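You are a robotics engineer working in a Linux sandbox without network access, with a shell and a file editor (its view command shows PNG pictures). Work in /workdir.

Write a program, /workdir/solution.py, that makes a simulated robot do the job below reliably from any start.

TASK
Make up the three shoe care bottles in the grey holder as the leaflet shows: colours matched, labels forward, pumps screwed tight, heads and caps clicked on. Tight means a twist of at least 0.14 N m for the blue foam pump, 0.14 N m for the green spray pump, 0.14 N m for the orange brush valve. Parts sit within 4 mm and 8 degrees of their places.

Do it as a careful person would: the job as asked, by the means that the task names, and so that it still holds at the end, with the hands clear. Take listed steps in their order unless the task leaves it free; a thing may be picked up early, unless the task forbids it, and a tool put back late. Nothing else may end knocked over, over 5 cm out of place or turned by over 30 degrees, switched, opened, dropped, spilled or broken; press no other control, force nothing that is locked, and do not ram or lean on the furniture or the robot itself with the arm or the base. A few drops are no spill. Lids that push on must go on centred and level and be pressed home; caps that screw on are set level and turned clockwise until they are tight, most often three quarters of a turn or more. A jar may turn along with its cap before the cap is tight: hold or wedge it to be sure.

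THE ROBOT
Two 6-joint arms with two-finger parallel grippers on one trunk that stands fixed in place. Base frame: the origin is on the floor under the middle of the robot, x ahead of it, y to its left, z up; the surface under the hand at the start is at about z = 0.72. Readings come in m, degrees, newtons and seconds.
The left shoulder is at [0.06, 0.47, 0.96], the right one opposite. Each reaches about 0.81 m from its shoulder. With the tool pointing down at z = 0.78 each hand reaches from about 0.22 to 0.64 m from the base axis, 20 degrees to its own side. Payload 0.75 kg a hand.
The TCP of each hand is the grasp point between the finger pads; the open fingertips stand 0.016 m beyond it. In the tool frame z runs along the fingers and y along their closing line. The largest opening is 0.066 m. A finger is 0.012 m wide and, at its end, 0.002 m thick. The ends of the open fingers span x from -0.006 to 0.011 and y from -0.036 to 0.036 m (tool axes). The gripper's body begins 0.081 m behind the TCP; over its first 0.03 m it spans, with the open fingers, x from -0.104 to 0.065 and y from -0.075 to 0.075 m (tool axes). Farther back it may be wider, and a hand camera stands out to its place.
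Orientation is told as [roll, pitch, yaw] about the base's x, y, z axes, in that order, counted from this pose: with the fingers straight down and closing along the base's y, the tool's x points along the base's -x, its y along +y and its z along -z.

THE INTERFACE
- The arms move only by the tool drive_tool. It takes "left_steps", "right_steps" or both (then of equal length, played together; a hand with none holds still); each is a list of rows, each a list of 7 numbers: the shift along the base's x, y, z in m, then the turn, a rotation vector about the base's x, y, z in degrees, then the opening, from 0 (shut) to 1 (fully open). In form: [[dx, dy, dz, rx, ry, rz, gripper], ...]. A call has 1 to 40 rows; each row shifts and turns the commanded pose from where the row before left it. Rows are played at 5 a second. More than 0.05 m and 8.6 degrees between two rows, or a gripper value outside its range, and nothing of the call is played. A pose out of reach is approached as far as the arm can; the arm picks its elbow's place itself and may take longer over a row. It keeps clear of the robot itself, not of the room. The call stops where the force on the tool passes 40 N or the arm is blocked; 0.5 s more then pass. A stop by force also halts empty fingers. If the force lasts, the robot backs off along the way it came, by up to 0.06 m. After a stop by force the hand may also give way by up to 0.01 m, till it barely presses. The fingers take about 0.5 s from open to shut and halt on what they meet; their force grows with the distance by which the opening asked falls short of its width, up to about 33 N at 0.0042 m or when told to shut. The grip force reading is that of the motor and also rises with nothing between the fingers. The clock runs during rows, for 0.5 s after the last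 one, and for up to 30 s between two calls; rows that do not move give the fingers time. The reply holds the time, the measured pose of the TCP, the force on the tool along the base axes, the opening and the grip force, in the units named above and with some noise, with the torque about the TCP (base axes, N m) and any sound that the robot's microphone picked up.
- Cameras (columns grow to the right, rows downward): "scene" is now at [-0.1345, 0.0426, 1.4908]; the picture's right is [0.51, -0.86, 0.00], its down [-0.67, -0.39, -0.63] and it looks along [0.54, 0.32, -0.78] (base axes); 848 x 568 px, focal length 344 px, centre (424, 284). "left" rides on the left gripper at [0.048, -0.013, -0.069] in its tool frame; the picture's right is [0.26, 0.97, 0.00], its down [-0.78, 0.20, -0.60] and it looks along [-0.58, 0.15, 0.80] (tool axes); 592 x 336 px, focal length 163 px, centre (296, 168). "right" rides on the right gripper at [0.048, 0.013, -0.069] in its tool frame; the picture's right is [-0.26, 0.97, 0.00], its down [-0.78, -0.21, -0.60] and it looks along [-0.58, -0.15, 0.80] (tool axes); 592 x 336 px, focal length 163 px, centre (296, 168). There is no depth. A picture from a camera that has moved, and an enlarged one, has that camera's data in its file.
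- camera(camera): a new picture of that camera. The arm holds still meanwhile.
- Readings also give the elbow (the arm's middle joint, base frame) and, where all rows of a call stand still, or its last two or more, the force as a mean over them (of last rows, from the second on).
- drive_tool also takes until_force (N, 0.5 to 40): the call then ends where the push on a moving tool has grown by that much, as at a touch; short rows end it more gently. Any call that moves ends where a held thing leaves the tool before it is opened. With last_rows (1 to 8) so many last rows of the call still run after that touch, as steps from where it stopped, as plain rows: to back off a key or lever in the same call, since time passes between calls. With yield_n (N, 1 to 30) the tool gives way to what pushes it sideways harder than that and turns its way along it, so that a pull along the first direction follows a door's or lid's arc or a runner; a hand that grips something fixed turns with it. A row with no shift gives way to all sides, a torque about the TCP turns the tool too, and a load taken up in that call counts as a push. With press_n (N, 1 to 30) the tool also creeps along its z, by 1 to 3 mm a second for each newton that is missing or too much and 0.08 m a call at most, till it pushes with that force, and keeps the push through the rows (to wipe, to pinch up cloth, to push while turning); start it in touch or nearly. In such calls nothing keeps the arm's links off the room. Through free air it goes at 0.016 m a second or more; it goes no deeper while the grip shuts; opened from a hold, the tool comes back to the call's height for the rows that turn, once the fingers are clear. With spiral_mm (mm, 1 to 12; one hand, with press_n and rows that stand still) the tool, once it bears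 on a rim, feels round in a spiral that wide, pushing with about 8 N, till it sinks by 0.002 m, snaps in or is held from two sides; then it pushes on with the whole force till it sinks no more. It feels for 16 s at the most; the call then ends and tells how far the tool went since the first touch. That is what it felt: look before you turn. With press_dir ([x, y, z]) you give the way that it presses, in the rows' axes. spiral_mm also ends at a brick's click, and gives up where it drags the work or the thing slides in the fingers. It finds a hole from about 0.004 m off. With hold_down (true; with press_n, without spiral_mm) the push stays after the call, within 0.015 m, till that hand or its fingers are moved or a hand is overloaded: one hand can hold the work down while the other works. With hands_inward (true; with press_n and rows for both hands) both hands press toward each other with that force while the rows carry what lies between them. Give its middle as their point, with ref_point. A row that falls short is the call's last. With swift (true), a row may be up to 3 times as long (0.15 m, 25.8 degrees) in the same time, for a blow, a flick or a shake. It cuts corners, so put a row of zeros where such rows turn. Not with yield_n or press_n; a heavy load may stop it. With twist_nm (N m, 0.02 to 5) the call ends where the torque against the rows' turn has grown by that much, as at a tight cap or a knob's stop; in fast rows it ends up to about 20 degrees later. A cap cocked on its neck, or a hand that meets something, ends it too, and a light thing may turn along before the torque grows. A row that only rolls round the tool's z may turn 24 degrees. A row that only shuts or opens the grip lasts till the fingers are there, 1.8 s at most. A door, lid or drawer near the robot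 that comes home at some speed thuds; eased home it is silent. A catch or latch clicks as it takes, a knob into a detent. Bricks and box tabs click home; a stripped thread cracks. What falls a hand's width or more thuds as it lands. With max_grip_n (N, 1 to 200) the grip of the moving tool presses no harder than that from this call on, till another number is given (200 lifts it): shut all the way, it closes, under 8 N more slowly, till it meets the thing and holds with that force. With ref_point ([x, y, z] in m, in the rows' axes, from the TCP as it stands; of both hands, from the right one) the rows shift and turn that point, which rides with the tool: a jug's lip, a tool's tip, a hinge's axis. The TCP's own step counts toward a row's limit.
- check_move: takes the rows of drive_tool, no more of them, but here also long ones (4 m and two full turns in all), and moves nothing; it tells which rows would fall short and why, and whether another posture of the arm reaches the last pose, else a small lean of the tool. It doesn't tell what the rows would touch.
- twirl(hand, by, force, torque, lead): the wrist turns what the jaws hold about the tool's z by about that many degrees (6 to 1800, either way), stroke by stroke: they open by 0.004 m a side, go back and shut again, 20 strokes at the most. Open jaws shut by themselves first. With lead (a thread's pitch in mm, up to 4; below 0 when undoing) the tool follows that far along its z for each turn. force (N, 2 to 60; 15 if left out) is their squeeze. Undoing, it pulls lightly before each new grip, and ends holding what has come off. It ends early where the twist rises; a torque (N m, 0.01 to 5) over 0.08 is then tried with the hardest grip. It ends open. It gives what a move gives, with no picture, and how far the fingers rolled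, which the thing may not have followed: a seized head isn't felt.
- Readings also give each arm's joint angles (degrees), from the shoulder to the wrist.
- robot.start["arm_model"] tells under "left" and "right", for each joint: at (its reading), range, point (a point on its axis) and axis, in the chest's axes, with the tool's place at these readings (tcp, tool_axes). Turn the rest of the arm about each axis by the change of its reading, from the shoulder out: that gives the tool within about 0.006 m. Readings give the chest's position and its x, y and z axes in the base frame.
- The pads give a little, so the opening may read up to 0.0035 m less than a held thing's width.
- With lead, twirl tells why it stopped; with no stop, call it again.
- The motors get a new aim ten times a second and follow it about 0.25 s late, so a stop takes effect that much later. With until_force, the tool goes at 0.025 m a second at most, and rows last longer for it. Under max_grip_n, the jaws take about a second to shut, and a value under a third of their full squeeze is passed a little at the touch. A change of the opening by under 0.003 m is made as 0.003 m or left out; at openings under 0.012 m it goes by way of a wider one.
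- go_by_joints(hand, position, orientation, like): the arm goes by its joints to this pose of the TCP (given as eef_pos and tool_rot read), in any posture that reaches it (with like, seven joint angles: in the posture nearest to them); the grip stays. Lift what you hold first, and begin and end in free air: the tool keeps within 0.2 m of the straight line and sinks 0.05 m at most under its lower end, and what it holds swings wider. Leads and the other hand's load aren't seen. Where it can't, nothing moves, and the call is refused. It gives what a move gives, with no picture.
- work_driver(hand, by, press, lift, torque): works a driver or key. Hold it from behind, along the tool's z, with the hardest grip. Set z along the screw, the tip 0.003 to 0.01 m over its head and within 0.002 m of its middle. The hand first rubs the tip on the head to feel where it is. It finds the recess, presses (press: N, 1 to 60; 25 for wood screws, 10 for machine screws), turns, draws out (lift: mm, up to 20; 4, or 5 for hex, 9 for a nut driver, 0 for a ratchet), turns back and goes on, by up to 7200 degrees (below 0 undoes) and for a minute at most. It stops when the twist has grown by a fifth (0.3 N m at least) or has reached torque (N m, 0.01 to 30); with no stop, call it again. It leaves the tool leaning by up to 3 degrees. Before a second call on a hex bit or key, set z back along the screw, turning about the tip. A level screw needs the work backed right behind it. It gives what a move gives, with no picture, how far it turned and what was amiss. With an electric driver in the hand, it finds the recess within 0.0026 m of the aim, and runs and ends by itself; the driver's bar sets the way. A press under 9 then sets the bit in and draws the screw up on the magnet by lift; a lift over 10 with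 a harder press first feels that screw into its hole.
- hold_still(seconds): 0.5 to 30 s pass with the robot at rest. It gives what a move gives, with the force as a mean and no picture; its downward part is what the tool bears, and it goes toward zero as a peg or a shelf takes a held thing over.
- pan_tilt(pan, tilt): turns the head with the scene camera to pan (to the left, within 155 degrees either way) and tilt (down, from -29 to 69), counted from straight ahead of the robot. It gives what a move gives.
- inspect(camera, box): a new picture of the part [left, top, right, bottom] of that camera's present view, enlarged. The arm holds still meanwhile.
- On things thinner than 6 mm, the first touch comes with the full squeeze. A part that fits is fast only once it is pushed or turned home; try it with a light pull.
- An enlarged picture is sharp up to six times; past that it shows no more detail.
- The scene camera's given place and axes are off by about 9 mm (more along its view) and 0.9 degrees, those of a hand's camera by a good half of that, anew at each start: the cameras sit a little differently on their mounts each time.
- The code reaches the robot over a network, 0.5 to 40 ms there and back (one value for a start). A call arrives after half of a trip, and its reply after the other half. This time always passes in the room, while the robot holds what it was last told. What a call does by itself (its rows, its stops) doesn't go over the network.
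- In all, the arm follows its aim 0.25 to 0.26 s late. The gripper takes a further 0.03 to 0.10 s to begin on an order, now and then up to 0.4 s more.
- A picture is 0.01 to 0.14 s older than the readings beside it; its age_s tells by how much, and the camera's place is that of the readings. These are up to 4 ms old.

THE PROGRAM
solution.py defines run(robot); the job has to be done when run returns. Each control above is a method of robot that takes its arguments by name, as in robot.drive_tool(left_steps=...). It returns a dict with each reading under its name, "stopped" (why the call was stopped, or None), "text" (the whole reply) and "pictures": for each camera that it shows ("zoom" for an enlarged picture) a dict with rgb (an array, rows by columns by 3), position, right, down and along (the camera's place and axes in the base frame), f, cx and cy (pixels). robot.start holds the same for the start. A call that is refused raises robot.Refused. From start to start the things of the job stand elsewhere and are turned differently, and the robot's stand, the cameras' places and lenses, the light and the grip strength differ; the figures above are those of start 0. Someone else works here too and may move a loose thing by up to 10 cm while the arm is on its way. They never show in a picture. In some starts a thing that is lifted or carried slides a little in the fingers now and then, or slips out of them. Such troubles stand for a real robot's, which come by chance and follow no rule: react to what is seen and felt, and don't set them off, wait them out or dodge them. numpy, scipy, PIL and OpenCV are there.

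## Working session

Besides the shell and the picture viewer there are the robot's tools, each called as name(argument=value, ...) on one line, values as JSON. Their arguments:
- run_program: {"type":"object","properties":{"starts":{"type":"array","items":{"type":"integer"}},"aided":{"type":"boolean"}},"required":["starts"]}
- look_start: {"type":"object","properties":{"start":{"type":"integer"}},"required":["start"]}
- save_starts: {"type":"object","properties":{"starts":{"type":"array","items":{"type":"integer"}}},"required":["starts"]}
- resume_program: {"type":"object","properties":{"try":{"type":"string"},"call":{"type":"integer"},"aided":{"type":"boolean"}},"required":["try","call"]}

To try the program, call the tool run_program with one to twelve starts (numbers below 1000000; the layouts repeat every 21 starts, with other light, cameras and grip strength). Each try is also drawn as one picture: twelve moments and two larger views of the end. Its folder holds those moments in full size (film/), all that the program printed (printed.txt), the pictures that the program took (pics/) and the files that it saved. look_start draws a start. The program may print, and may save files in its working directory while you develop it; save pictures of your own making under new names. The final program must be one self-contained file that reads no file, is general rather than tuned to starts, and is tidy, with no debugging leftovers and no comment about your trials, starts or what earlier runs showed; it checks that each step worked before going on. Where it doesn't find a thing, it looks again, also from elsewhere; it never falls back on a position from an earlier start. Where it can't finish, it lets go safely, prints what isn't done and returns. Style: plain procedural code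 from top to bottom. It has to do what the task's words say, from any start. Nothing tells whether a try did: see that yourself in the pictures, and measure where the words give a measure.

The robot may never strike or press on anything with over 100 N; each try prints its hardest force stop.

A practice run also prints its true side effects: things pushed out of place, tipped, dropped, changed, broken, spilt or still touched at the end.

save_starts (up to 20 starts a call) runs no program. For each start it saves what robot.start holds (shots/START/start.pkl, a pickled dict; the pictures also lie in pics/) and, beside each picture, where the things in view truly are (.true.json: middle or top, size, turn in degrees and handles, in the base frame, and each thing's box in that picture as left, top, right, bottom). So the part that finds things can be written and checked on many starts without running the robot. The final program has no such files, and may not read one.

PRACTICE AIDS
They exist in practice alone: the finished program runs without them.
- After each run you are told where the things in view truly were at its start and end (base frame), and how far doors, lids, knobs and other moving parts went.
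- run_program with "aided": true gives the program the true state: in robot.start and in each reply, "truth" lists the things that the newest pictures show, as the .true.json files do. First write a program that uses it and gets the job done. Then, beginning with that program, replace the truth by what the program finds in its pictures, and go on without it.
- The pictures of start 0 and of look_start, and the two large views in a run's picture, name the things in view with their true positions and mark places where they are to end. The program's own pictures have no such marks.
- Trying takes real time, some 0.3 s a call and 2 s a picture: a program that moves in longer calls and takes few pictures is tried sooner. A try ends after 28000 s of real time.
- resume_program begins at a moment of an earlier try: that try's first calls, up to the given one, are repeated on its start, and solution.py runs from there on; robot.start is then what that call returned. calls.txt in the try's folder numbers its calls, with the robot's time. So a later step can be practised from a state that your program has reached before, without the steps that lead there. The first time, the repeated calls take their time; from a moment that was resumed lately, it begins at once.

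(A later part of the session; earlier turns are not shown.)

```bash
cd /workdir; cat src/a_base.py src/d_arms.py src/g_move.py
```

```text
"""Makes up the three shoe care bottles in the grey holder, in the leaflet's order."""
import itertools

import cv2
import numpy as np
from scipy.spatial import ConvexHull
from scipy.spatial.transform import Rotation

MM = 0.001
DEG = np.pi / 180
UP = np.array([0.0, 0.0, 1.0])
TABLE_Z = 0.72
COLOURS = ("blue", "green", "orange")
KINDS = ("bottle", "pump", "head", "cap")


class Record:
    """A plain set of named fields."""

    def __init__(self, **fields):
        vars(self).update(fields)


class Trouble(Exception):
    """A step did not work."""


# ---------------------------------------------------------------- poses

def unit(v):
    return v / np.maximum(np.linalg.norm(v, axis=-1, keepdims=True), 1e-12)


def turn(vector):
    """Rotation matrix of a rotation vector."""
    return cv2.Rodrigues(np.asarray(vector, float))[0]


def turn_vector(matrix):
    return Rotation.from_matrix(matrix).as_rotvec()


def about(axis, angles):
    """Rotation matrices about the x (0), y (1) or z (2) axis."""
    angles = np.asarray(angles, float)
    i, j = (axis + 1) % 3, (axis + 2) % 3
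    matrix = np.zeros(angles.shape + (3, 3))
    matrix[..., axis, axis] = 1
    matrix[..., i, i] = matrix[..., j, j] = np.cos(angles)
    matrix[..., j, i] = np.sin(angles)
    matrix[..., i, j] = -np.sin(angles)
    return matrix


def frame(position=(0, 0, 0), axes=np.eye(3)):
    """A pose, or a stack of poses, as 4 x 4 matrices."""
    position, axes = np.asarray(position, float), np.asarray(axes, float)
    pose = np.zeros(np.broadcast_shapes(position.shape[:-1], axes.shape[:-2]) + (4, 4))
    pose[..., :3, :3], pose[..., :3, 3], pose[..., 3, 3] = axes, position, 1
    return pose


def inverse(pose):
    axes = np.swapaxes(pose[..., :3, :3], -1, -2)
    return frame(-(axes @ pose[..., :3, 3:])[..., 0], axes)


def carry(pose, points):
    """Points given in a pose's own axes, in the axes in which the pose is given."""
    points = np.asarray(points, float)
    if points.ndim == 1:
        return pose[..., :3, :3] @ points + pose[..., :3, 3]
    return points @ np.swapaxes(pose[..., :3, :3], -1, -2) + pose[..., None, :3, 3]


def motion(twist, pivot):
    """The motion that turns about the pivot by twist[3:] and shifts it by twist[:3]."""
    axes = turn(twist[3:])
    return frame(pivot + twist[:3] - axes @ pivot, axes)


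def twist_between(start, end):
    return np.r_[end[:3, 3] - start[:3, 3], turn_vector(end[:3, :3] @ start[:3, :3].T)]


def shifted(pose, shift):
    return frame(pose[..., :3, 3] + shift, pose[..., :3, :3])


def angle_between(a, b):
    return np.arccos(np.clip(np.sum(unit(a) * unit(b), axis=-1), -1, 1))


def swing(a, b):
    """The least rotation that takes direction a to direction b."""
    return turn(unit(np.cross(a, b) + [1e-9, 0, 0]) * angle_between(a, b))


def heading(direction):
    return np.arctan2(direction[..., 1], direction[..., 0])


def wrap(angle):
    return (angle + np.pi) % (2 * np.pi) - np.pi



# ---------------------------------------------------------------- the arms
# Joint angles are waist, shoulder, elbow, forearm roll, wrist pitch and wrist roll. "Read" poses
# are those that the motors report; "true" ones have the calibration applied.

UPPER_ARM, FOREARM, HAND_LENGTH, ELBOW_BEND = np.hypot(0.3, 0.06), 0.3, 0.2, np.arctan2(0.06, 0.3)
WRIST_TO_TOOL = np.array([[0, 0, 1.0], [0, 1, 0], [-1, 0, 0]])
JOINT_LOW = np.array([-110, -90, 36, -160, 14, -165]) * DEG
JOINT_HIGH = np.array([110, 66, 165, 160, 120, 165]) * DEG
STIFFNESS = np.array([43, 265, 227, 10, 37, 10.0])
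SAG = np.array([0, 0.177, 0.17, 0.72, 0.47, 0]) * DEG
FRICTION = np.array([0.24, 0.15, 0.33, 0.083, 0.11, 0.22]) * DEG
LOAD_FRICTION = np.array([0, 0.085, 0, 0.08, 0, 0]) * DEG
JERK = np.array([0.08, 0.12, 0.17, 0.13, 0.2, 0.15]) * DEG
FULL_OPENING = 0.066
THIN = 5 * MM
FELL_SHORT = "the arm fell short"

# The calibration: joint zeros, joint flex per N m, the arm's base, the camera's mount, a local rest.
ZEROS, FLEX, BASE, MOUNT, LOCAL = (slice(k, k + 6) for k in range(0, 30, 6))
BASE_PIVOT = np.array([0.45, 0, TABLE_Z])
CALIBRATION_SIGMA = np.r_[np.full(6, 2.0 * DEG), np.array([0, 0.15, 0.6, 0.6, 0.8, 0]) * DEG,
                          np.array([14, 14, 3]) * MM, np.array([0.15, 0.15, 1.2]) * DEG,
                          np.full(3, 6 * MM), np.full(3, 0.45 * DEG), np.full(3, 1.0 * MM), np.full(3, 0.25 * DEG)]


def read_tool(reply, name):
    roll, pitch, yaw = np.array(reply[name + "_tool_rot"]) * DEG
    return frame(reply[name + "_eef_pos"], about(2, yaw) @ about(1, pitch) @ about(0, roll) @ np.diag([-1.0, 1, -1]))


def make_arm(start, name, side):
    lens = lens_of(start["pictures"][name])
    arm = Record(name=name, side=side, shoulder=np.array([0.06, 0.47 * side, 0.96]), lens=lens,
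                 mount=inverse(read_tool(start, name)) @ lens.pose, looked_from=np.zeros(6),
                 state=np.zeros(30), spread=np.diag(CALIBRATION_SIGMA ** 2 + 1e-14),
                 opening=FULL_OPENING, load=None, in_hand=None, grip_width=0.0)
    arm.q = joints_for(arm, read_tool(start, name))
    lose_aim(arm)
    return arm


def other_arm(cell, arm):
    return cell.arms[arm is cell.arms[0]]


def links(arm, q):
    """The tool's read pose, with each joint's place and axis, at joint angles q."""
    waist = about(2, q[..., 0])
    elbow = arm.shoulder + (waist @ about(1, q[..., 1] + ELBOW_BEND))[..., 2] * UPPER_ARM
    forearm = waist @ about(1, q[..., 1] + q[..., 2] - np.pi / 2)
    wrist = elbow + forearm[..., 0] * FOREARM
    rolled = forearm @ about(0, q[..., 3])
    hand = rolled @ about(1, q[..., 4])
    shoulder = arm.shoulder + 0 * elbow
    return Record(tool=frame(wrist + hand[..., 0] * HAND_LENGTH, hand @ about(0, q[..., 5]) @ WRIST_TO_TOOL),
                  places=np.stack([shoulder, shoulder, elbow, wrist, wrist, wrist], -2),
                  axes=np.stack([waist[..., 2], waist[..., 1], waist[..., 1], forearm[..., 0], rolled[..., 1], hand[..., 0]], -2))


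def joints_for(arm, tool):
    """The joint angles that give a read pose; the elbow is straight where that is out of reach."""
    wrist = tool[..., :3, 3] - tool[..., :3, 2] * HAND_LENGTH - arm.shoulder
    cosine = (np.sum(wrist ** 2, -1) - UPPER_ARM ** 2 - FOREARM ** 2) / (2 * UPPER_ARM * FOREARM)
    bend = np.arccos(np.clip(cosine, -1, 1))
    lean = (np.arctan2(np.hypot(wrist[..., 0], wrist[..., 1]), wrist[..., 2])
            - np.arctan2(FOREARM * np.sin(bend), UPPER_ARM + FOREARM * np.cos(bend)))
    forearm = about(2, heading(wrist)) @ about(1, lean + bend - np.pi / 2)
    rest = np.swapaxes(forearm, -1, -2) @ tool[..., :3, :3] @ WRIST_TO_TOOL.T
    return np.stack([heading(wrist), lean - ELBOW_BEND, bend + ELBOW_BEND,
                     np.arctan2(rest[..., 1, 0], -rest[..., 2, 0]), np.arccos(np.clip(rest[..., 0, 0], -1, 1)),
                     np.arctan2(rest[..., 0, 1], rest[..., 0, 2])], -1)


def joint_room(q):
    return np.minimum(q - JOINT_LOW, JOINT_HIGH - q).min(-1)


def joint_loads(chain, point, force):
    """The torques on the joints from a force at a point of the hand."""
    return np.sum(np.cross(point[..., None, :] - chain.places, np.asarray(force)[..., None, :]) * chain.axes, -1)


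def weight_loads(arm, q):
    chain = links(arm, q)
    shoulder, elbow, wrist = (chain.places[..., k, :] for k in (0, 2, 3))
    loads = joint_loads(chain, carry(chain.tool, (-0.012, 0, -0.115)), -7.4 * UP)
    loads += joint_loads(chain, (elbow + wrist) / 2, -7.4 * UP) * (np.arange(6) < 3)
    loads += joint_loads(chain, (shoulder + elbow) / 2, -7.8 * UP) * (np.arange(6) < 2)
    if arm.load is not None and arm.load.kind == "bottle":
        loads += joint_loads(chain, chain.tool[..., :3, 3], -1.2 * UP)
    return loads


def true_tool(arm, q, state=None):
    state = arm.state if state is None else state
    tool = links(arm, q + state[ZEROS] + state[FLEX] * weight_loads(arm, q)).tool
    tool = motion(state[BASE], BASE_PIVOT) @ tool
    return frame(tool[..., :3, 3] + state[LOCAL][:3], turn(state[LOCAL][3:]) @ tool[..., :3, :3])


def true_mount(arm, state=None):
    return motion((arm.state if state is None else state)[MOUNT], arm.mount[:3, 3]) @ arm.mount


def joints_to_reach(arm, tool):
    """The joint readings at which the tool truly has these poses."""
    tool = frame(tool[..., :3, 3] - arm.state[LOCAL][:3], turn(-arm.state[LOCAL][3:]) @ tool[..., :3, :3])
    q = joints_for(arm, inverse(motion(arm.state[BASE], BASE_PIVOT)) @ tool) - arm.state[ZEROS]
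    return q - arm.state[FLEX] * weight_loads(arm, q - arm.state[FLEX] * weight_loads(arm, q))


def tool_pose(position, towards=0.0, lean=0.0, roll=0.0):
    """The tool pointing down, leant out towards a heading and rolled about its own axis."""
    return frame(position, about(2, towards) @ about(1, -np.asarray(lean)) @ np.diag([-1.0, 1, -1]) @ about(2, roll))


def take_readings(cell, reply):
    for arm in cell.arms:
        arm.q = joints_for(arm, read_tool(reply, arm.name))
        arm.width = reply[arm.name + "_width"]
        arm.force, arm.torque = np.array(reply[arm.name + "_ft_force"]), np.array(reply[arm.name + "_wrist_torque"])
        place_hand(arm)
    cell.reply = reply
    cell.snapped |= "snap" in str(reply.get("heard"))


def place_hand(arm):
    arm.tool = true_tool(arm, arm.q)
    if arm.load is not None:
        arm.load.pose = arm.tool @ arm.in_hand


def dead_band(arm, q):
    """The aim that would hold the joints at q without friction, and how far friction lets it stray."""
    loads = weight_loads(arm, q)
    return q - SAG * loads, FRICTION + LOAD_FRICTION * np.abs(loads)


def play(cell, arm, aims, **options):
    """Sends joint aims to the arm as rows. Returns why it was stopped, if it was."""
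    poses = links(arm, np.vstack([arm.aim, aims])).tool
    rows, reached = [], []
    for start, end, aim in zip(poses, poses[1:], aims):
        twist = twist_between(start, end)
        count = int(max(np.linalg.norm(twist[:3]) / 0.048, np.linalg.norm(twist[3:]) / (8.4 * DEG))) + 1
        rows += [[*map(float, np.r_[twist[:3], twist[3:] / DEG] / count), float(np.clip(arm.opening / FULL_OPENING, 0, 1))]] * count
        reached += [aim] * count
    for first in range(0, len(rows), 40):
        take_readings(cell, cell.robot.drive_tool(**{arm.name + "_steps": rows[first:first + 40]}, **options))
        trace(cell, arm, "play", len(rows), options)  #DBG
        arm.aim = reached[first:first + 40][-1]
        astray = np.abs(arm.q - arm.aim)[:3].max() > 9 * DEG
        stopped = cell.reply["stopped"] or (FELL_SHORT if astray or "out of reach" in cell.reply["text"] else None)
        if stopped:
            lose_aim(arm)
        check_loads(cell)
        if stopped:
            return stopped
    return None


def check_loads(cell):
    for arm in cell.arms:
        if arm.load is not None and arm.grip_width > THIN and arm.width < 0.3 * arm.grip_width:
            part, arm.load = arm.load, None
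            part.pose, cell.upset = None, True
            raise Trouble(f"the {part.name} slipped out of the fingers")


def lose_aim(arm):
    """At the start and after a stop, the aim is only known to be near the arm."""
    arm.aim, arm.aim_spread = dead_band(arm, arm.q)[0], likely(3, 0.6)


def led_aims(arm, path):
    """Aims that take the joints along a path, leading each by its friction; and the last lead."""
    behind, ways = arm.q, []
    for q in path:
        behind = np.clip(behind, q - 0.03 * DEG, q + 0.03 * DEG)
        ways.append((q - behind) / (0.03 * DEG))
    middle, band = dead_band(arm, path)
    return middle + band * ways, (band * ways)[-1]


def follow(cell, arm, path, free=True, **options):
    """Takes the joints along a path, and then the aim to the middle of the friction's band, where they do not creep.

    In free air, the joints that moved tell by where they stop where the aim truly is.
    """
    start, path = arm.q, np.atleast_2d(path)
    aims, lead = led_aims(arm, path)
    stopped = play(cell, arm, np.vstack([aims, aims[-1], aims[-1], aims[-1] - lead]), **options)
    log('      err', ((arm.q - path[-1]) / DEG).round(2), 'way', np.sign(lead), tw(twist_between(links(arm, path[-1]).tool, links(arm, arm.q).tool))[:3])  #DBG
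    arm.aim_spread = arm.aim_spread + likely(0.2, 0.02)
    band = dead_band(arm, path[-1])[1]
    ways = np.where(np.abs(path - start).max(0) > 2 * DEG, np.trunc(1.01 * lead / band), np.trunc((arm.q - start) / (0.2 * DEG)).clip(-1, 1))
    if free and not stopped and ways.any():
        correct_aim(arm, arm.q + ways * band - lead - path[-1], ways != 0)
    return stopped


def correct_aim(arm, misses, telling):
    """Takes the misses of some joints into the aim, whose error is a shift along the base's axes and a turn about the tool's."""
    chain = links(arm, arm.q)
    rates = np.linalg.inv(np.c_[np.cross(chain.axes, chain.tool[:3, 3] - chain.places), chain.axes @ chain.tool[:3, :3]].T)
    seen, misses, noise = rates[telling], misses[telling], np.diag(JERK[telling] ** 2)
    expected = seen @ arm.aim_spread @ seen.T
    oddness = misses @ np.linalg.solve(expected + noise, misses) / len(misses)
    gain = arm.aim_spread @ seen.T @ np.linalg.inv(expected + noise * max(1, oddness / 2))
    arm.aim, arm.aim_spread = arm.aim + rates @ gain @ misses, arm.aim_spread - gain @ seen @ arm.aim_spread


def eased(count):
    """Fractions of a way that start and end slowly."""
    rate = np.minimum(np.minimum(np.arange(1, count + 1), 0.8 * np.arange(count, 0, -1) - 0.4), 3)
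    return np.cumsum(rate) / rate.sum()


def line(start, end, step=0.01):
    """Poses along the straight way between two poses, about a step apart."""
    twist = twist_between(start, end)
    count = int(max(np.linalg.norm(twist[:3]) / step, np.linalg.norm(twist[3:]) / (5 * DEG))) + 2
    return np.array([motion(twist * part, start[:3, 3]) @ start for part in eased(count)])


def settle(cell, arm, goal, point, within, height_weight=0.7, tries=10):
    """Corrects the tool till a point that rides with it is about where the goal puts it. Returns whether it is.

    Each joint moves in small jerks, so a correction uses only those that it needs.
    """
    weights = np.array([1, 1, height_weight, 0.02, 0.02, 0.02])
    for tried in itertools.count():
        chain, place = links(arm, arm.q), carry(arm.tool, point)
        miss = np.r_[carry(goal, point) - place, twist_between(arm.tool, goal)[3:]] * weights
        there = np.linalg.norm(miss) < within * (1 + 0.12 * tried)
        if there or tried == tries:
            log("    settled", there, tried, round(np.linalg.norm(miss) / MM, 1))  #DBG
            return there
        rates = (np.c_[np.cross(chain.axes, carry(chain.tool, point) - chain.places), chain.axes] * weights).T
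        options = []
        for used in list(itertools.product((0, 1), repeat=6))[1:]:
            step = np.linalg.solve((rates * used).T @ (rates * used) + 1e-4 * np.eye(6), (rates * used).T @ miss)
            options.append((np.sum((miss - rates @ step) ** 2) + 0.5 * np.sum((rates * JERK * used) ** 2) + 2e-3 * step @ step, step))
        if follow(cell, arm, arm.q + min(options, key=lambda option: option[0])[1]):
            return False


def move_straight(cell, arm, goal, step=0.01, **options):
    return follow(cell, arm, joints_to_reach(arm, line(arm.tool, goal, step)), **options)


def set_opening(cell, arm, opening, **options):
    arm.opening = opening
    play(cell, arm, np.tile(arm.aim, (4, 1)), **options)


# ---------------------------------------------------------------- getting about and surveying

def travel(cell, arm, goal, opening=None, alone=True):
    """Takes an arm to joint angles by a clear path; alone, it first sends the other arm out of its way."""
    if alone and np.abs(other_arm(cell, arm).q - rest_joints(other_arm(cell, arm))).max() > 6 * DEG:
        retire(cell, other_arm(cell, arm))
    opening = arm.opening if opening is None else opening
    for _ in range(3):
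        miss = twist_between(links(arm, arm.q).tool, links(arm, goal).tool)
        if np.linalg.norm(miss[:3]) < 12 * MM and np.linalg.norm(miss[3:]) < 4 * DEG and opening == arm.opening:
            return
        path = plan_path(cell, arm, goal, arm.width if arm.load is not None else opening)
        if path is None:
            raise Trouble("no clear path")
        arm.opening = opening
        stopped = follow(cell, arm, path)
        if stopped and stopped != FELL_SHORT:
            raise Trouble(stopped)
    raise Trouble(FELL_SHORT)


def retire(cell, arm):
    travel(cell, arm, rest_joints(arm), alone=False)


def bench_views(cell):
    """Enlarged views from the head of all the places where parts may be."""
    return [take_view(cell, None, carry(cell.holder.pose, corners((x, y, 0.035), (0.11, 0.16, 0.035))))
            for x in (-0.14, 0.06) for y in (0.26, -0.02, -0.3)]


def viewpoint(cell, points, normals):
    """The arm and joint angles, well above everything, from which a hand's camera sees most of the points."""
    options, bodies = [], obstacles(cell)
    for arm in cell.arms:
        draw, count = cell.random.uniform, 3000
        places = points[cell.random.integers(len(points), size=count)] * (1, 1, 0) + draw((-0.2, -0.2, 0.87), (0.15, 0.2, 0.95), (count, 3))
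        tools = tool_pose(places, draw(-np.pi, np.pi, count), draw(0, 50 * DEG, count), draw(-np.pi, np.pi, count))
        q = joints_to_reach(arm, tools)
        cameras = tools @ true_mount(arm)
        local = carry(inverse(cameras), points)
        sights = cameras[:, None, :3, 3] - points
        framed = np.all(np.abs(local[..., :2]) * arm.lens.f < 0.42 * arm.lens.size * local[..., 2:], axis=-1)
        worth = framed * np.clip(np.sum(sights * normals, -1) / np.sum(sights ** 2, -1) - 1, 0, 1.5)
        toll = 0.03 * np.abs(q - arm.q).max(1) + 0.1 * (np.abs(arm.q - rest_joints(arm)).max() < 6 * DEG)
        order = np.argsort(-worth.sum(1) * (1 - toll) * (posture_room(arm, q) > 6 * DEG))[:60]
        order = order[(posture_room(arm, q[order]) > 6 * DEG) & (hand_clearance(arm, tools[order], FULL_OPENING, bodies, 0.825) > 0.9 * FAR)]
        for k in order[:20]:
            lens = Record(**{**vars(arm.lens), "pose": cameras[k], "screens": [finger_body(tools[k], FULL_OPENING)]})
            options.append((worth[k] @ clear_sight(lens, points, bodies) * (1 - toll[k]), arm, q[k]))
    if not options:
        raise Trouble("no place to look from")
    return max(options, key=lambda option: option[0])[1:]


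def look_from_above(cell, points, normals):
    """Views of the points from a hand, brought to a good place for it."""
    arm, goal = viewpoint(cell, points, normals)
    travel(cell, arm, goal, FULL_OPENING)
    views = [take_view(cell, arm)]
    seen = clear_sight(views[0], points, obstacles(cell))
    if seen.any():
        views.append(take_view(cell, arm, np.vstack([corners(point, 0.03) for point in points[seen]])))
    return views if refine(cell, views) else []


def calibrate_arm(cell, arm):
    """Measures where the hand and its camera truly are, from views of the bench."""
    y = arm.side * np.clip(arm.side * cell.holder.pose[1, 3] + 0.12, 0.1, 0.4)
    poses = [tool_pose((0.33, y, 0.97), -0.3 * arm.side, 0.1), tool_pose((0.38, y - 0.06 * arm.side, 0.93), -0.9 * arm.side, 0.4),
             tool_pose((0.3, y, 0.93), 0.3 * arm.side, 0.2), tool_pose((0.36, y + 0.08 * arm.side, 0.95), -0.6 * arm.side, 0.3)]
    arm.state, arm.spread = np.zeros(30), np.diag(CALIBRATION_SIGMA ** 2 + 1e-14)
    views, mounted, fitted = [make_view(cell.robot.start["pictures"][arm.name]), take_view(cell, arm)], False, 0
    for pose in poses:
        travel(cell, arm, joints_to_reach(arm, pose), FULL_OPENING)
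        views.append(take_view(cell, arm))
        if not mounted:
            mounted = calibrate_mount(arm, views)
            views[-1].pose = arm.tool @ true_mount(arm)
        fitted += mounted and refine(cell, views[-1:])
        if fitted == 2:
            return
    raise Trouble(f"the {arm.name} hand's camera could not be calibrated")


def search_for(cell, parts, views):
    """Looks for the parts in the views, then with the hands wherever the table has not been seen."""
    table = carry(cell.holder.pose, np.mgrid[-0.21:0.14:0.02, -0.44:0.28:0.02, 0.012:1].reshape(3, -1).T)
    table = table[clearance(table[:, None], [cell.holder, cell.rack] + cell.bench, floor=0) > 5 * MM]
    unseen = table
    for attempt in range(12):
        for part in parts:
            if part.pose is None:
                seats = [seat_of(cell, part, above * MM) for above in (0, 4, 8)] if part.handled else []
                find(cell, part, views, part.handled or cell.upset or attempt > 5, seats)
        if all(part.pose is not None for part in parts):
            return
        for view in views:
            unseen = unseen[~clear_sight(view, unseen, obstacles(cell)) | (np.linalg.norm(unseen - view.pose[:3, 3], axis=1) > (0.35 if view.arm else 2))]
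        unseen = unseen if len(unseen) > 2 else table
        views = look_from_above(cell, unseen, UP)
    raise Trouble("not found: " + ", ".join(part.name for part in parts if part.pose is None))


def read_labels(cell, views):
    """Turns each bottle's pose so that its -x face is the labelled one, looking round them as needed."""
    counts = {bottle: np.zeros((4, 2)) for bottle in cell.parts if bottle.kind == "bottle" and not bottle.oriented}
    for _ in range(8):
        points, normals = [], []
        for bottle in list(counts):
            counts[bottle] += sum(label_evidence(bottle, view, obstacles(cell, bottle)) for view in views)
            seen, white = counts[bottle].T
            labelled, bare = (white >= 6) & (white > 0.6 * seen), (seen >= 10) & (white < 0.15 * seen)
            log("label", bottle.name, counts[bottle].astype(int).tolist())  #DBG
            if labelled.sum() == 1 or bare.sum() == 3:
                face = labelled.argmax() if labelled.sum() == 1 else bare.argmin()
                bottle.pose, bottle.oriented = bottle.pose @ frame(axes=about(2, face * np.pi / 2)), True
                del counts[bottle]
                continue
            for face in bottle.pose @ frame(axes=about(2, np.flatnonzero(~bare | bare.all()) * np.pi / 2)):
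                points += list(carry(face, np.array([(-22, -8, 25), (-22, 8, 25), (-22, 0, 70)]) * MM))
                normals += [-face[:3, 0]] * 3
        if not counts:
            return
        views = look_from_above(cell, np.array(points), np.array(normals))
    raise Trouble("the labels could not be made out")


def read_ends(cell, part, views):
    """Turns the pose of a head or a cap so that its foot is the open end, looking at the ends as needed."""
    evidence = sum(end_evidence(part, view, obstacles(cell, part)) for view in views)
    for _ in range(3):
        if abs(evidence) < 0.9:
            rings, normals = end_faces(part)
            views = look_from_above(cell, rings.mean((1, 2)), normals)
            evidence += sum(end_evidence(part, view, obstacles(cell, part)) for view in views if part.share > 0.5)
    log("ENDS", part.name, round(evidence, 2), part.pose[:3, 2])  #DBG
    if evidence < -0.5:
        turned = motion(np.r_[0, 0, 0, np.pi * part.pose[:3, 0]], core(part)) @ part.pose
        part.pose = at_rest(part, turned) if flat_on_table(part) else turned
    part.oriented = abs(evidence) >= 0.9


def survey(cell):
    """Finds the holder and the parts in plain sight, and calibrates the cameras and arms against them."""
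    for arm in cell.arms:
        goal = rest_joints(arm)
        follow(cell, arm, arm.q + np.outer(eased(int(np.abs(goal - arm.q).max() / (3.5 * DEG)) + 3), goal - arm.q))
    for pan in (6, 18, -8):
        cell.robot.pan_tilt(pan=pan, tilt=52)
        picture = cell.robot.camera(camera="scene")["pictures"]["scene"]
        cell.lens = lens_of(picture)
        if find_holder(cell, view_from(cell, None, picture)):
            views = bench_views(cell)
            if calibrate_scene(cell, views):
                break
    else:
        raise Trouble("the holder was not found")
    cell.bench = bench(cell.holder) + [cell.deck]
    for part in sorted(cell.parts, key=lambda part: ("bottle", "cap", "pump", "head").index(part.kind)):
        find(cell, part, views)
    refine(cell, views)
    for arm in cell.arms[::-1]:
        calibrate_arm(cell, arm)
    cell.deck.pose = motion(np.mean([arm.state[BASE] for arm in cell.arms], axis=0), BASE_PIVOT)
    cell.surveyed = True


def make_cell(robot):
    robot = Spy(robot)  #DBG
    arms = [make_arm(robot.start, "left", 1), make_arm(robot.start, "right", -1)]
    parts = [thing(kind, colour) for kind in KINDS for colour in COLOURS]
    for arm in arms:
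        arm.skin = hand_skin(arm.side)
    for part in parts:
        part.grips, part.skin = grips_of(part, arms[0]), skin(part.solids, 5 * MM)
        part.failed, part.troubles, part.proud = [], 0, 0.0
        part.oriented = part.kind != "bottle"
        part.handled = part.seated = part.fastened = False
    deck = thing("deck", pose=frame(), solids=[block((-100, -620, 500), (172, 620, 826))])
    cell = Record(robot=robot, arms=arms, holder=thing("holder"), rack=thing("rack"), deck=deck, bench=[], parts=parts,
                  surveyed=False, snapped=False, upset=False, random=np.random.default_rng(0))
    cell.holder.walls = [block((x - 7, -115, 0), (x + 7, 115, 39)) for x in (-29, 29)]
    cell.holder.walls += [block((-36, low, 0), (36, high, 39)) for low, high in ((-115, -97), (-53, -22), (22, 53), (97, 115))]
    take_readings(cell, robot.start)
    return cell
```

```bash
cd /workdir; cat src/h_handle.py
```

```text
# ---------------------------------------------------------------- watching

def watch_places(cell, worker, part, points, tools):
    """Joint angles at which the idle hand's camera sees the points from the side, clear of the working hand at these poses."""
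    arm, count, draw = other_arm(cell, worker), 8000, cell.random.uniform
    bearing, dip, distance = draw(-np.pi, np.pi, count), draw(5 * DEG, 55 * DEG, count), draw(0.2, 0.55, count)
    axes = about(2, bearing) @ about(1, np.pi / 2 + dip)
    askew = about(2, draw(-np.pi, np.pi, count)) @ about(0, draw(-0.45, 0.3, count)) @ about(1, draw(-0.3, 0.3, count))
    cameras = frame(points.mean(0) - axes[..., 2] * distance[:, None], axes @ askew)
    posts = cameras @ inverse(true_mount(arm))
    q = joints_to_reach(arm, posts)
    own = heading(points.mean(0) - (worker.tool @ true_mount(worker))[:3, 3])
    worth = (0.25 + np.abs(np.sin(bearing - own))) * np.cos(dip) / (0.25 + distance) * (1 - 0.06 * np.abs(q - arm.q).max(1))
    usable = np.flatnonzero((posture_room(arm, q) > 6 * DEG) & (posts[:, 2, 3] > 0.84) & (posts[:, 2, 2] < 0.1))
    order = usable[np.argsort(-worth[usable])][:300]
    hand = hand_shape(worker.side, FULL_OPENING, 30)
    keep_off = obstacles(cell) + limb_bodies(worker) + [Record(pose=tool, solids=hand) for tool in [worker.tool, *tools]]
    screens = obstacles(cell, part, parent_of(cell, part)) + [hand_body(worker)] + limb_bodies(worker)
    options = []
    for k in order[hand_clearance(arm, posts[order], FULL_OPENING, keep_off, 0.8) > 0.9 * FAR][::3][:50]:
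        lens = Record(**{**vars(arm.lens), "pose": cameras[k], "screens": [finger_body(posts[k], FULL_OPENING)]})
        options.append((worth[k] * clear_sight(lens, points, screens).mean() ** 2, k))
    log("watch", len(usable), *[np.array([w, int(bearing[k] / DEG), int(dip[k] / DEG), distance[k]]) for w, k in sorted(options)[::-1][:2]], "own", int(own / DEG))  #DBG
    return [q[k] for _, k in sorted(options)[::-1][:6]]


def post_watcher(cell, worker, part, points, tool):
    """Brings the idle hand to where it can watch the points while the other works its way to a pose and back."""
    arm = other_arm(cell, worker)
    for goal in watch_places(cell, worker, part, points, [tool, tool @ frame((0, 0, -BACK_OFF))]):
        if plan_path(cell, arm, goal, FULL_OPENING, persist=False) is not None:
            travel(cell, arm, goal, FULL_OPENING, alone=False)
            refine(cell, [take_view(cell, arm)])
            return


def look_at(cell, part, worker, points=None):
    """Fits a part anew, seen from the working hand and from each other camera that has it in sight.

    Given points, the working hand's view too is enlarged, round them and the part. Returns whether
    the part shows where it is now thought to be.
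    """
    shell = carry(part.pose, hull_points(part)[::3])
    framed = shell if points is None else np.vstack([points, shell])
    framed = framed.mean(0) + 1.25 * (framed - framed.mean(0))
    views = [take_view(cell, worker, None if points is None else framed)]
    for arm in (other_arm(cell, worker), None):
        near = arm is None or np.linalg.norm(arm.tool[:3, 3] - core(part)) < 0.6
        if near and clear_sight(lens_now(cell, arm), shell, obstacles(cell, part)).mean() > 0.25:
            views.append(take_view(cell, arm, framed))
    fits = refine(cell, views, [part])
    if not fits and part is worker.load and part.kind in KINDS[:2] and len(views) > 1 and refit(cell, part, views) > 0.5:
        worker.in_hand = inverse(worker.tool) @ part.pose
        fits = refine(cell, views, [part])
    return fits and (part.share > 0.45 or part.expected < 20)


def look_closer(cell, part):
    """Brings a hand over a part to look at it."""
    points = carry(part.pose, hull_points(part)[::9])
    arm, goal = viewpoint(cell, points, UP)
    travel(cell, arm, goal, FULL_OPENING)
    if not look_at(cell, part, arm, points):
        part.pose = None


def check_bench(cell):
    """Makes sure that the last views showed the parts on the table where they were."""
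    for part in cell.parts:
        if flat_on_table(part) and part.expected > 60 and part.share < 0.15 and part.troubles < 2:
            part.pose, part.troubles = None, part.troubles + 1
            raise Trouble(f"the {part.name} is not where it was")


# ---------------------------------------------------------------- taking and putting down

def tool_for(arm, pose, like=None):
    """The tool pose that gives the load this pose; a round load is turned to keep the tool like another pose."""
    turns = np.arange(0, 360, 360 if arm.load.kind == "bottle" else 0.25) * DEG
    tools = pose @ frame(axes=about(2, turns)) @ inverse(arm.in_hand)
    return tools[np.einsum("nij,ij->n", tools[:, :3, :3], (arm.tool if like is None else like)[:3, :3]).argmax()]


def way_room(cell, arm, part, tools, opening):
    """How far the hand keeps from everything but the part at these poses; below 0 if it cannot reach them."""
    if posture_room(arm, joints_to_reach(arm, tools)).min() < 0:
        return -1.0
    return hand_clearance(arm, tools, opening, obstacles(cell, part), TABLE_Z - 3 * MM, 0.15).min()


def best_opening(cell, arm, part, tools, width):
    """The opening that shares the room best between a part and what stands round it."""
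    openings = np.minimum(width + np.arange(4, 21, 1.5) * MM, FULL_OPENING)
    rooms = np.array([(way_room(cell, arm, part, tools, opening),
                       1.5 * hand_clearance(arm, tools, opening, [part], 0, 0).min() - 1 * MM) for opening in openings])
    return openings[np.exp(-rooms.clip(-0.02) / (2 * MM)).sum(1).argmin()]


def check_approach(cell, plan, tools_at, opening, room):
    """Looks at the part that the hand is coming for, and makes sure that the plan still holds."""
    part = plan.part
    if not look_at(cell, part, plan.arm):
        part.pose = None
        raise Trouble(f"the {part.name} is not where it was")
    check_bench(cell)
    now = way_room(cell, plan.arm, part, tools_at(np.arange(4) * 0.015), opening)
    log("room", round(room / MM, 1), round(now / MM, 1), "opening", round(opening / MM, 1))  #DBG
    if now < min(room - (1 + part.troubles) * MM, 1.5 * MM):
        raise Trouble(f"there is less room round the {part.name} than it seemed")


def grasp(cell, plan):
    """Closes the fingers on a part as planned."""
    arm, part = plan.arm, plan.part

    def tools_at(back):
        return part.pose @ plan.hold @ frame(np.multiply.outer(back, plan.way))

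    part.failed.append(tools_at(0))
    opening = best_opening(cell, arm, part, tools_at(np.arange(4) * 0.015), plan.width)
    room = way_room(cell, arm, part, tools_at(np.arange(4) * 0.015), opening)
    travel(cell, arm, joints_to_reach(arm, tools_at(BACK_OFF)), opening)
    if not flat_on_table(part):
        post_watcher(cell, arm, part, carry(part.pose, hull_points(part)[::5]), tools_at(0))
    check_approach(cell, plan, tools_at, opening, room)
    way_back = tools_at(BACK_OFF)
    near = (22 * MM - carry(inverse(plan.hold), part.skin)[:, 2].min()).clip(0.015, 0.05)
    try:
        move_straight(cell, arm, tools_at(near))
        check_approach(cell, plan, tools_at, opening, room)
        settle(cell, arm, tools_at(near), PAD, 1.2 * MM, 0.35, 4)
        part.handled = True
        stopped = move_straight(cell, arm, tools_at(0), 0.007, free=False, until_force=22)
        short = np.linalg.norm(carry(arm.tool, PAD) - carry(tools_at(0), PAD))
        if stopped or short > 7 * MM or not settle(cell, arm, tools_at(0), PAD, min(1 + 0.4 * part.troubles, 2) * MM):
            raise Trouble(f"the fingers met something at the {part.name}")
        log("at grip", tw(twist_between(tools_at(0), arm.tool)))  #DBG
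        set_opening(cell, arm, 0, max_grip_n=200)
        if not plan.width - (7 if part.kind == "cap" else 5) * MM < arm.width < plan.width + 2.5 * MM:
            set_opening(cell, arm, opening)
            raise Trouble(f"the fingers missed the {part.name}")
    except Trouble:
        move_straight(cell, arm, way_back, free=False)
        raise
    arm.load, arm.in_hand, arm.grip_width = part, gripped(part, inverse(arm.tool) @ part.pose), arm.width


def take(cell, plan):
    """Takes a part as planned and lifts it free. One that stays behind, or a bottle that slides, is let go where it was."""
    arm, part = plan.arm, plan.part
    grasp(cell, plan)
    down, held = arm.tool, arm.in_hand
    lift = max(lift_for(part, obstacles(cell, part)), 0.04) * UP if plan.lift is None else plan.lift
    stopped = move_straight(cell, arm, shifted(down, lift), free=False)
    seen = look_at(cell, part, arm)
    if part.kind in KINDS[:2] and not (seen and part.share > (0.75 if part.kind == "bottle" else 0.45)):
        post_watcher(cell, arm, part, carry(part.pose, hull_points(part)[::5]), down)
        seen = look_at(cell, part, arm)
    log("in hand", tw(twist_between(inverse(plan.hold), arm.in_hand)), part.share, part.expected)  #DBG
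    compare(cell, "lifted", [part])  #DBG
    slide = (down @ (held - arm.in_hand))[2, 3] if part.kind == "bottle" else 0
    if stopped or slide > 8 * MM or (not seen and (part.kind == "bottle" or arm.grip_width < THIN)):
        move_straight(cell, arm, shifted(down, max(slide, 2 * MM) * UP), 0.007, free=False)
        let_go(cell, arm)
        raise Trouble(f"the {part.name} did not come up with the hand")
    part.failed.pop()


def checked_tool(cell, arm, pose, like=None):
    """The tool pose that gives the load this pose, if the hand has room there and on its way back."""
    tool = tool_for(arm, pose, like)
    if way_room(cell, arm, arm.load, tool @ frame(np.outer((0, 0.03, BACK_OFF), -UP)), arm.width) < -1.5 * MM:
        raise Trouble(f"the {arm.load.name} cannot be set there as it is held")
    return tool


def hover(cell, arm, pose, height, like, points):
    """Carries the load to a height above a pose, with the other hand watching it and the points there."""
    part = arm.load
    travel(cell, arm, joints_to_reach(arm, shifted(checked_tool(cell, arm, pose, like), height * UP)))
    post_watcher(cell, arm, part, points, tool_for(arm, pose))
    look_at(cell, part, arm, points)
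    compare(cell, "hover", [part])  #DBG


def let_go(cell, arm):
    """Lets the arm's push go, opens the fingers and draws the hand back."""
    part = arm.load
    push_down(cell, arm, arm.q, 0)
    opening = best_opening(cell, arm, part, arm.tool @ frame(np.outer(np.arange(4) * 0.015, -UP)), arm.width + 1.5 * MM)
    arm.load = None
    set_opening(cell, arm, opening)
    move_straight(cell, arm, arm.tool @ frame((0, 0, -BACK_OFF)), free=False)


def push_down(cell, arm, q, force):
    """Aims the joints beyond the angles q by as much as makes the load bear straight down with a force."""
    chain = links(arm, q)
    torques = joint_loads(chain, carry(chain.tool, arm.in_hand[:3, 3]), -force * UP)
    middle, band = dead_band(arm, q)
    aim = middle + torques / STIFFNESS + band * np.clip(torques / 0.3, -1, 1)
    return play(cell, arm, np.array([(arm.aim + aim) / 2, aim, aim, aim]))


def put_down(cell, plan):
    """Sets the load down on the table."""
    arm, part = plan.arm, plan.arm.load
    hover(cell, arm, plan.pose, 0.03, plan.tool, carry(plan.pose, hull_points(part)[::5]))
    check_bench(cell)
    move_straight(cell, arm, shifted(checked_tool(cell, arm, plan.pose), 10 * MM * UP))
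    look_at(cell, part, arm, carry(plan.pose, hull_points(part)[::5]))
    move_straight(cell, arm, shifted(checked_tool(cell, arm, plan.pose), -2.5 * MM * UP), 0.005, free=False)
    log("put down", tw(twist_between(plan.pose, part.pose))[:3], round(angle_between(plan.pose[:3, 2], part.pose[:3, 2]) / DEG, 1))  #DBG
    let_go(cell, arm)
    part.pose = at_rest(part, part.pose)
    if not look_at(cell, part, arm):
        part.pose = None
    compare(cell, "put", [part])  #DBG


# ---------------------------------------------------------------- fitting parts
# The stages on each kind's way to its seat, in mm above it: the height at which it is lined up, how
# closely, the place on its axis that counts, the height to which it is lowered, and the one that it must pass.
STAGES = dict(bottle=[(37, 0.7, 0, 26, 29.5), (26, None, 0, -3, 2)], pump=[(84, 2.5, -64, 68, 73), (16, 0.9, 0, 2, 8.5)],
              head=[(15, 0.7, 0, 3, 10.6)], cap=[(36, 1.8, 0, 13, 17), (11.5, 0.8, 0, -1, 6.5)])
SEATED_BELOW = dict(bottle=3.5 * MM, pump=9.5 * MM, head=11 * MM, cap=7 * MM)
MOUTH = dict(bottle=(21, 33, 46), pump=(18, -3, 21), head=(18, -28, 22), cap=(18, -8, 42))
PITCH = 3 * MM
COLLAR = GRIP_PLACES["pump"][0][1] * MM


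def mouth_of(cell, part):
    """Points round the place where a part meets its seat."""
    half, low, high = MOUTH[part.kind]
    return carry(seat_of(cell, part), corners((0, 0, (low + high) / 2), (half, half, (high - low) / 2)) * MM)


def off_seat(cell, part, end=0.0):
    """How far a place on a part's axis is beside and above its place on the seat, and how far the part leans."""
    local = inverse(seat_of(cell, part)) @ part.pose
    miss = carry(local, end * UP) - end * UP
    return Record(beside=np.hypot(*miss[:2]), above=miss[2], lean=angle_between(local[:3, 2], UP), turn=heading(local[:3, 0]))


def judge(cell, part):
    """Notes from where a part is whether it rests on its seat, and whether it is fitted there."""
    off = off_seat(cell, part)
    forward = part.kind != "bottle" or (part.oriented and abs(off.turn) < 6 * DEG)
    leeway = 2.5 if part.fastened and part.kind != "bottle" else 1
    part.seated = forward and max(off.beside / (3 * MM), off.lean / (6 * DEG)) < leeway and abs(off.above) < SEATED_BELOW[part.kind]
    part.fastened = part.seated and (part.fastened or part.kind == "bottle")
    part.fitted = part.fastened and off.above < (2.5 if part.kind == "pump" else 3.5) * MM
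    part.proud = max(off.above, 0) * (part.kind == "head")


def line_up(cell, arm, above, within, end):
    """Brings the load to a height above its seat, with a place on its axis plumb over it. Returns whether it could."""
    part = arm.load
    for attempt in range(6):
        goal = tool_for(arm, seat_of(cell, part, above))
        if way_room(cell, arm, part, np.array([goal, tool_for(arm, seat_of(cell, part))]), arm.width) < -1 * MM:
            return False
        miss = twist_between(arm.tool, goal)
        if np.linalg.norm(miss[:3]) > 4 * MM or np.linalg.norm(miss[3:]) > 2 * DEG:
            move_straight(cell, arm, goal, 0.007)
        settle(cell, arm, goal, carry(arm.in_hand, end * UP), 0.7 * within, 0.3)
        seen, off = look_at(cell, part, arm, mouth_of(cell, part)), off_seat(cell, part, end)
        log("line up", round(off.beside / MM, 2), round(off.above / MM, 1), round(off.lean / DEG, 2), seen)  #DBG
        if seen and off.beside < within * (1 + 0.15 * attempt) and off.lean < (1.8 + 0.2 * attempt) * DEG:
            return True
    return False


def lower_into_seat(cell, arm):
    """Takes the load through its stages. Returns whether it went all the way.

    A head or a cap that has gone down counts as there even unseen, since lifting it would lift the bottle.
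    """
    part = arm.load
    for above, within, end, down_to, past in STAGES[part.kind]:
        if within and not line_up(cell, arm, above * MM, within * MM, end * MM):
            return False
        compare(cell, "lined", [part])  #DBG
        move_straight(cell, arm, tool_for(arm, seat_of(cell, part, down_to * MM)), 0.004, free=False)
        seen, off = look_at(cell, part, arm, mouth_of(cell, part)), off_seat(cell, part)
        log("lowered", down_to, round(off.beside / MM, 2), round(off.above / MM, 1), round(off.lean / DEG, 2), seen)  #DBG
        if not (seen or part.kind in KINDS[2:]) or off.above > past * MM or off.lean > 7 * DEG:
            return False
    return True


def press_home(cell, arm):
    """Pushes a head or a cap down, harder and harder till it is heard to snap on, and then once more."""
    part = arm.load

    def push(force):
        level = seat_of(cell, part, np.clip(off_seat(cell, part).above, 0, SEATED_BELOW[part.kind]))
        push_down(cell, arm, joints_to_reach(arm, tool_for(arm, level)), force)
        log("press", force, round(off_seat(cell, part).beside / MM, 2), round(off_seat(cell, part).above / MM, 1), cell.snapped)  #DBG

    for force in range(4, 19, 2):
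        push(force)
        if cell.snapped:
            push(min(force + 3, 10))
            return True
    return False


def plan_stroke(cell, pump):
    """The arm, and its holds on the collar 4 degrees apart, for the best clockwise stroke."""
    bodies, best = obstacles(cell, pump, parent_of(cell, pump)), Record(merit=0)
    headings = -np.arange(0, 720, 4) * DEG
    for arm, lean in itertools.product(cell.arms, np.array([0, 10, -10, 15, -15, 20, -20, 25, -25, 30, -30, 35, 40, 50]) * DEG):
        holds = tool_pose(11 * MM * UP, headings, lean) @ frame(-PAD)
        tools = frame(pump.pose[:3, 3]) @ holds
        q = joints_to_reach(arm, np.stack([tools, tools @ frame((0, 0, -BACK_OFF))]))
        good = (posture_room(arm, q).min(0) > 4 * DEG) & np.r_[True, np.abs(np.diff(q[0], axis=0)).max(1) < 9 * DEG]
        if good.sum() * 4 > best.merit:
            good[good] = hand_clearance(arm, tools[good], COLLAR + 10 * MM, bodies) > 4 * MM
        run = max(np.split(np.arange(len(good)), np.flatnonzero(~good)), key=len)[1:]
        run = run[max(len(run) - 46, 0) // 2:][:46]
        merit = 4 * len(run) * np.cos(lean) ** 4
        if merit > best.merit:
            best = Record(merit=merit, arm=arm, holds=holds[run])
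    if best.merit < 15:
        raise Trouble(f"there is no room to turn the {pump.name}")
    return best


def wring(cell, arm, pump, path):
    """Turns on step by step, and tells whether the collar resists with well over the twist that is asked."""
    twists = []
    for q in path:
        play(cell, arm, np.tile(led_aims(arm, q[None])[0], (3, 1)))
        twists.append((arm.torque + np.cross(arm.tool[:3, 3] - core(pump), arm.force))[2])
        if np.sum(np.array(twists) > 0.24) > 1:
            break
    log("wring", np.array(twists))  #DBG
    return np.sum(np.array(twists) > 0.19) > 1


def screw_tight(cell, pump):
    """Turns a pump that rests on its bottle, stroke by stroke, till it is down and tight."""
    stroke = plan_stroke(cell, pump)
    arm, resisted, turned = stroke.arm, False, 0.0
    log("STROKE", arm.name, len(stroke.holds) * 4, round(stroke.merit))  #DBG
    start = frame(pump.pose[:3, 3]) @ stroke.holds[0] @ frame((0, 0, -BACK_OFF))
    travel(cell, arm, joints_to_reach(arm, start), COLLAR + 10 * MM)
    look_at(cell, pump, arm)
    rest = np.clip(off_seat(cell, pump).above, 0, 2 * PITCH)
    move_straight(cell, arm, frame(seat_of(cell, pump, rest)[:3, 3]) @ stroke.holds[0], free=False)
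    for _ in range(30):
        pump.pose = seat_of(cell, pump, max(rest - PITCH * turned / 360, 0))
        tools = frame(pump.pose[:3, 3]) @ stroke.holds
        settle(cell, arm, tools[0], PAD, 1.1 * MM, 0.5)
        set_opening(cell, arm, 0, max_grip_n=28)
        gripping = abs(arm.width - COLLAR) < 4 * MM
        path = joints_to_reach(arm, shifted(tools, np.outer(np.linspace(0, -1.2 * MM, len(tools)), UP)))
        doubt = gripping and (resisted or turned > 800)
        tight = doubt and wring(cell, arm, pump, path[1:7])
        if gripping and not tight:
            aims = led_aims(arm, path[min(7 if doubt else 1, len(path) - 1):])[0]
            resisted = play(cell, arm, np.vstack([aims, aims[-1], aims[-1]]), twist_nm=0.2) is not None
        reached = np.abs(path - arm.q).sum(1).argmin()
        turned += 4 * reached
        log("stroke", 4 * reached, turned, resisted, tight, round(arm.width / MM, 1))  #DBG
        set_opening(cell, arm, COLLAR + 10 * MM)
        if tight or not gripping or turned > 1500:
            break
        follow(cell, arm, joints_to_reach(arm, np.vstack([tools[reached::-2], tools[:1]])))
    move_straight(cell, arm, arm.tool @ frame((0, 0, -BACK_OFF)), free=False)
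    seen = look_at(cell, pump, arm, mouth_of(cell, pump))
    log("screwed", seen, round(off_seat(cell, pump).above / MM, 1))  #DBG
    compare(cell, "screwed", [pump])  #DBG
    pump.fastened = tight
    if seen:
        judge(cell, pump)
    if not pump.fitted:
        raise Trouble(f"the {pump.name} did not screw down tight")


def leave_on_seat(cell, arm):
    """Lets go of a part that is on its seat, and looks whether it sits."""
    part = arm.load
    above = np.clip(off_seat(cell, part).above, 0, SEATED_BELOW[part.kind])
    let_go(cell, arm)
    part.pose = seat_of(cell, part, above)
    seen = look_at(cell, part, arm, mouth_of(cell, part))
    off = off_seat(cell, part); log("SEATED", part.name, seen, round(part.share, 2), round(off.beside / MM, 2), round(off.above / MM, 1), round(off.lean / DEG, 2))  #DBG
    compare(cell, "placed", [part])  #DBG
    if seen:
        judge(cell, part)
    if not seen or not (part.seated if part.kind == "pump" else part.fitted):
        raise Trouble(f"the {part.name} does not sit right")


def fit_part(cell, plan):
    """Puts the load on its seat, and presses it on if it snaps."""
    arm, part = plan.arm, plan.part
    part.failed.append(plan.tool)
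    hover(cell, arm, seat_of(cell, part), RISE[part.kind], plan.tool, mouth_of(cell, part))
    checkpoint(cell, "hover " + part.name)  #DBG
    cell.snapped = False
    for attempt in itertools.count():
        if lower_into_seat(cell, arm):
            break
        move_straight(cell, arm, shifted(arm.tool, max(RISE[part.kind] - off_seat(cell, part).above, 0.005) * UP), free=False)
        if not look_at(cell, part, arm, mouth_of(cell, part)) or attempt == 5:
            raise Trouble(f"the {part.name} would not go home")
    part.fastened = part.kind in KINDS[2:] and press_home(cell, arm)
    leave_on_seat(cell, arm)


def press_again(cell, part):
    """Presses on a head or a cap that rests on its seat. One that takes the hardest push in silence is on already."""
    plan = plan_press(cell, part)
    grasp(cell, plan)
    cell.snapped = False
    press_home(cell, plan.arm)
    part.fastened = True
    leave_on_seat(cell, plan.arm)
```

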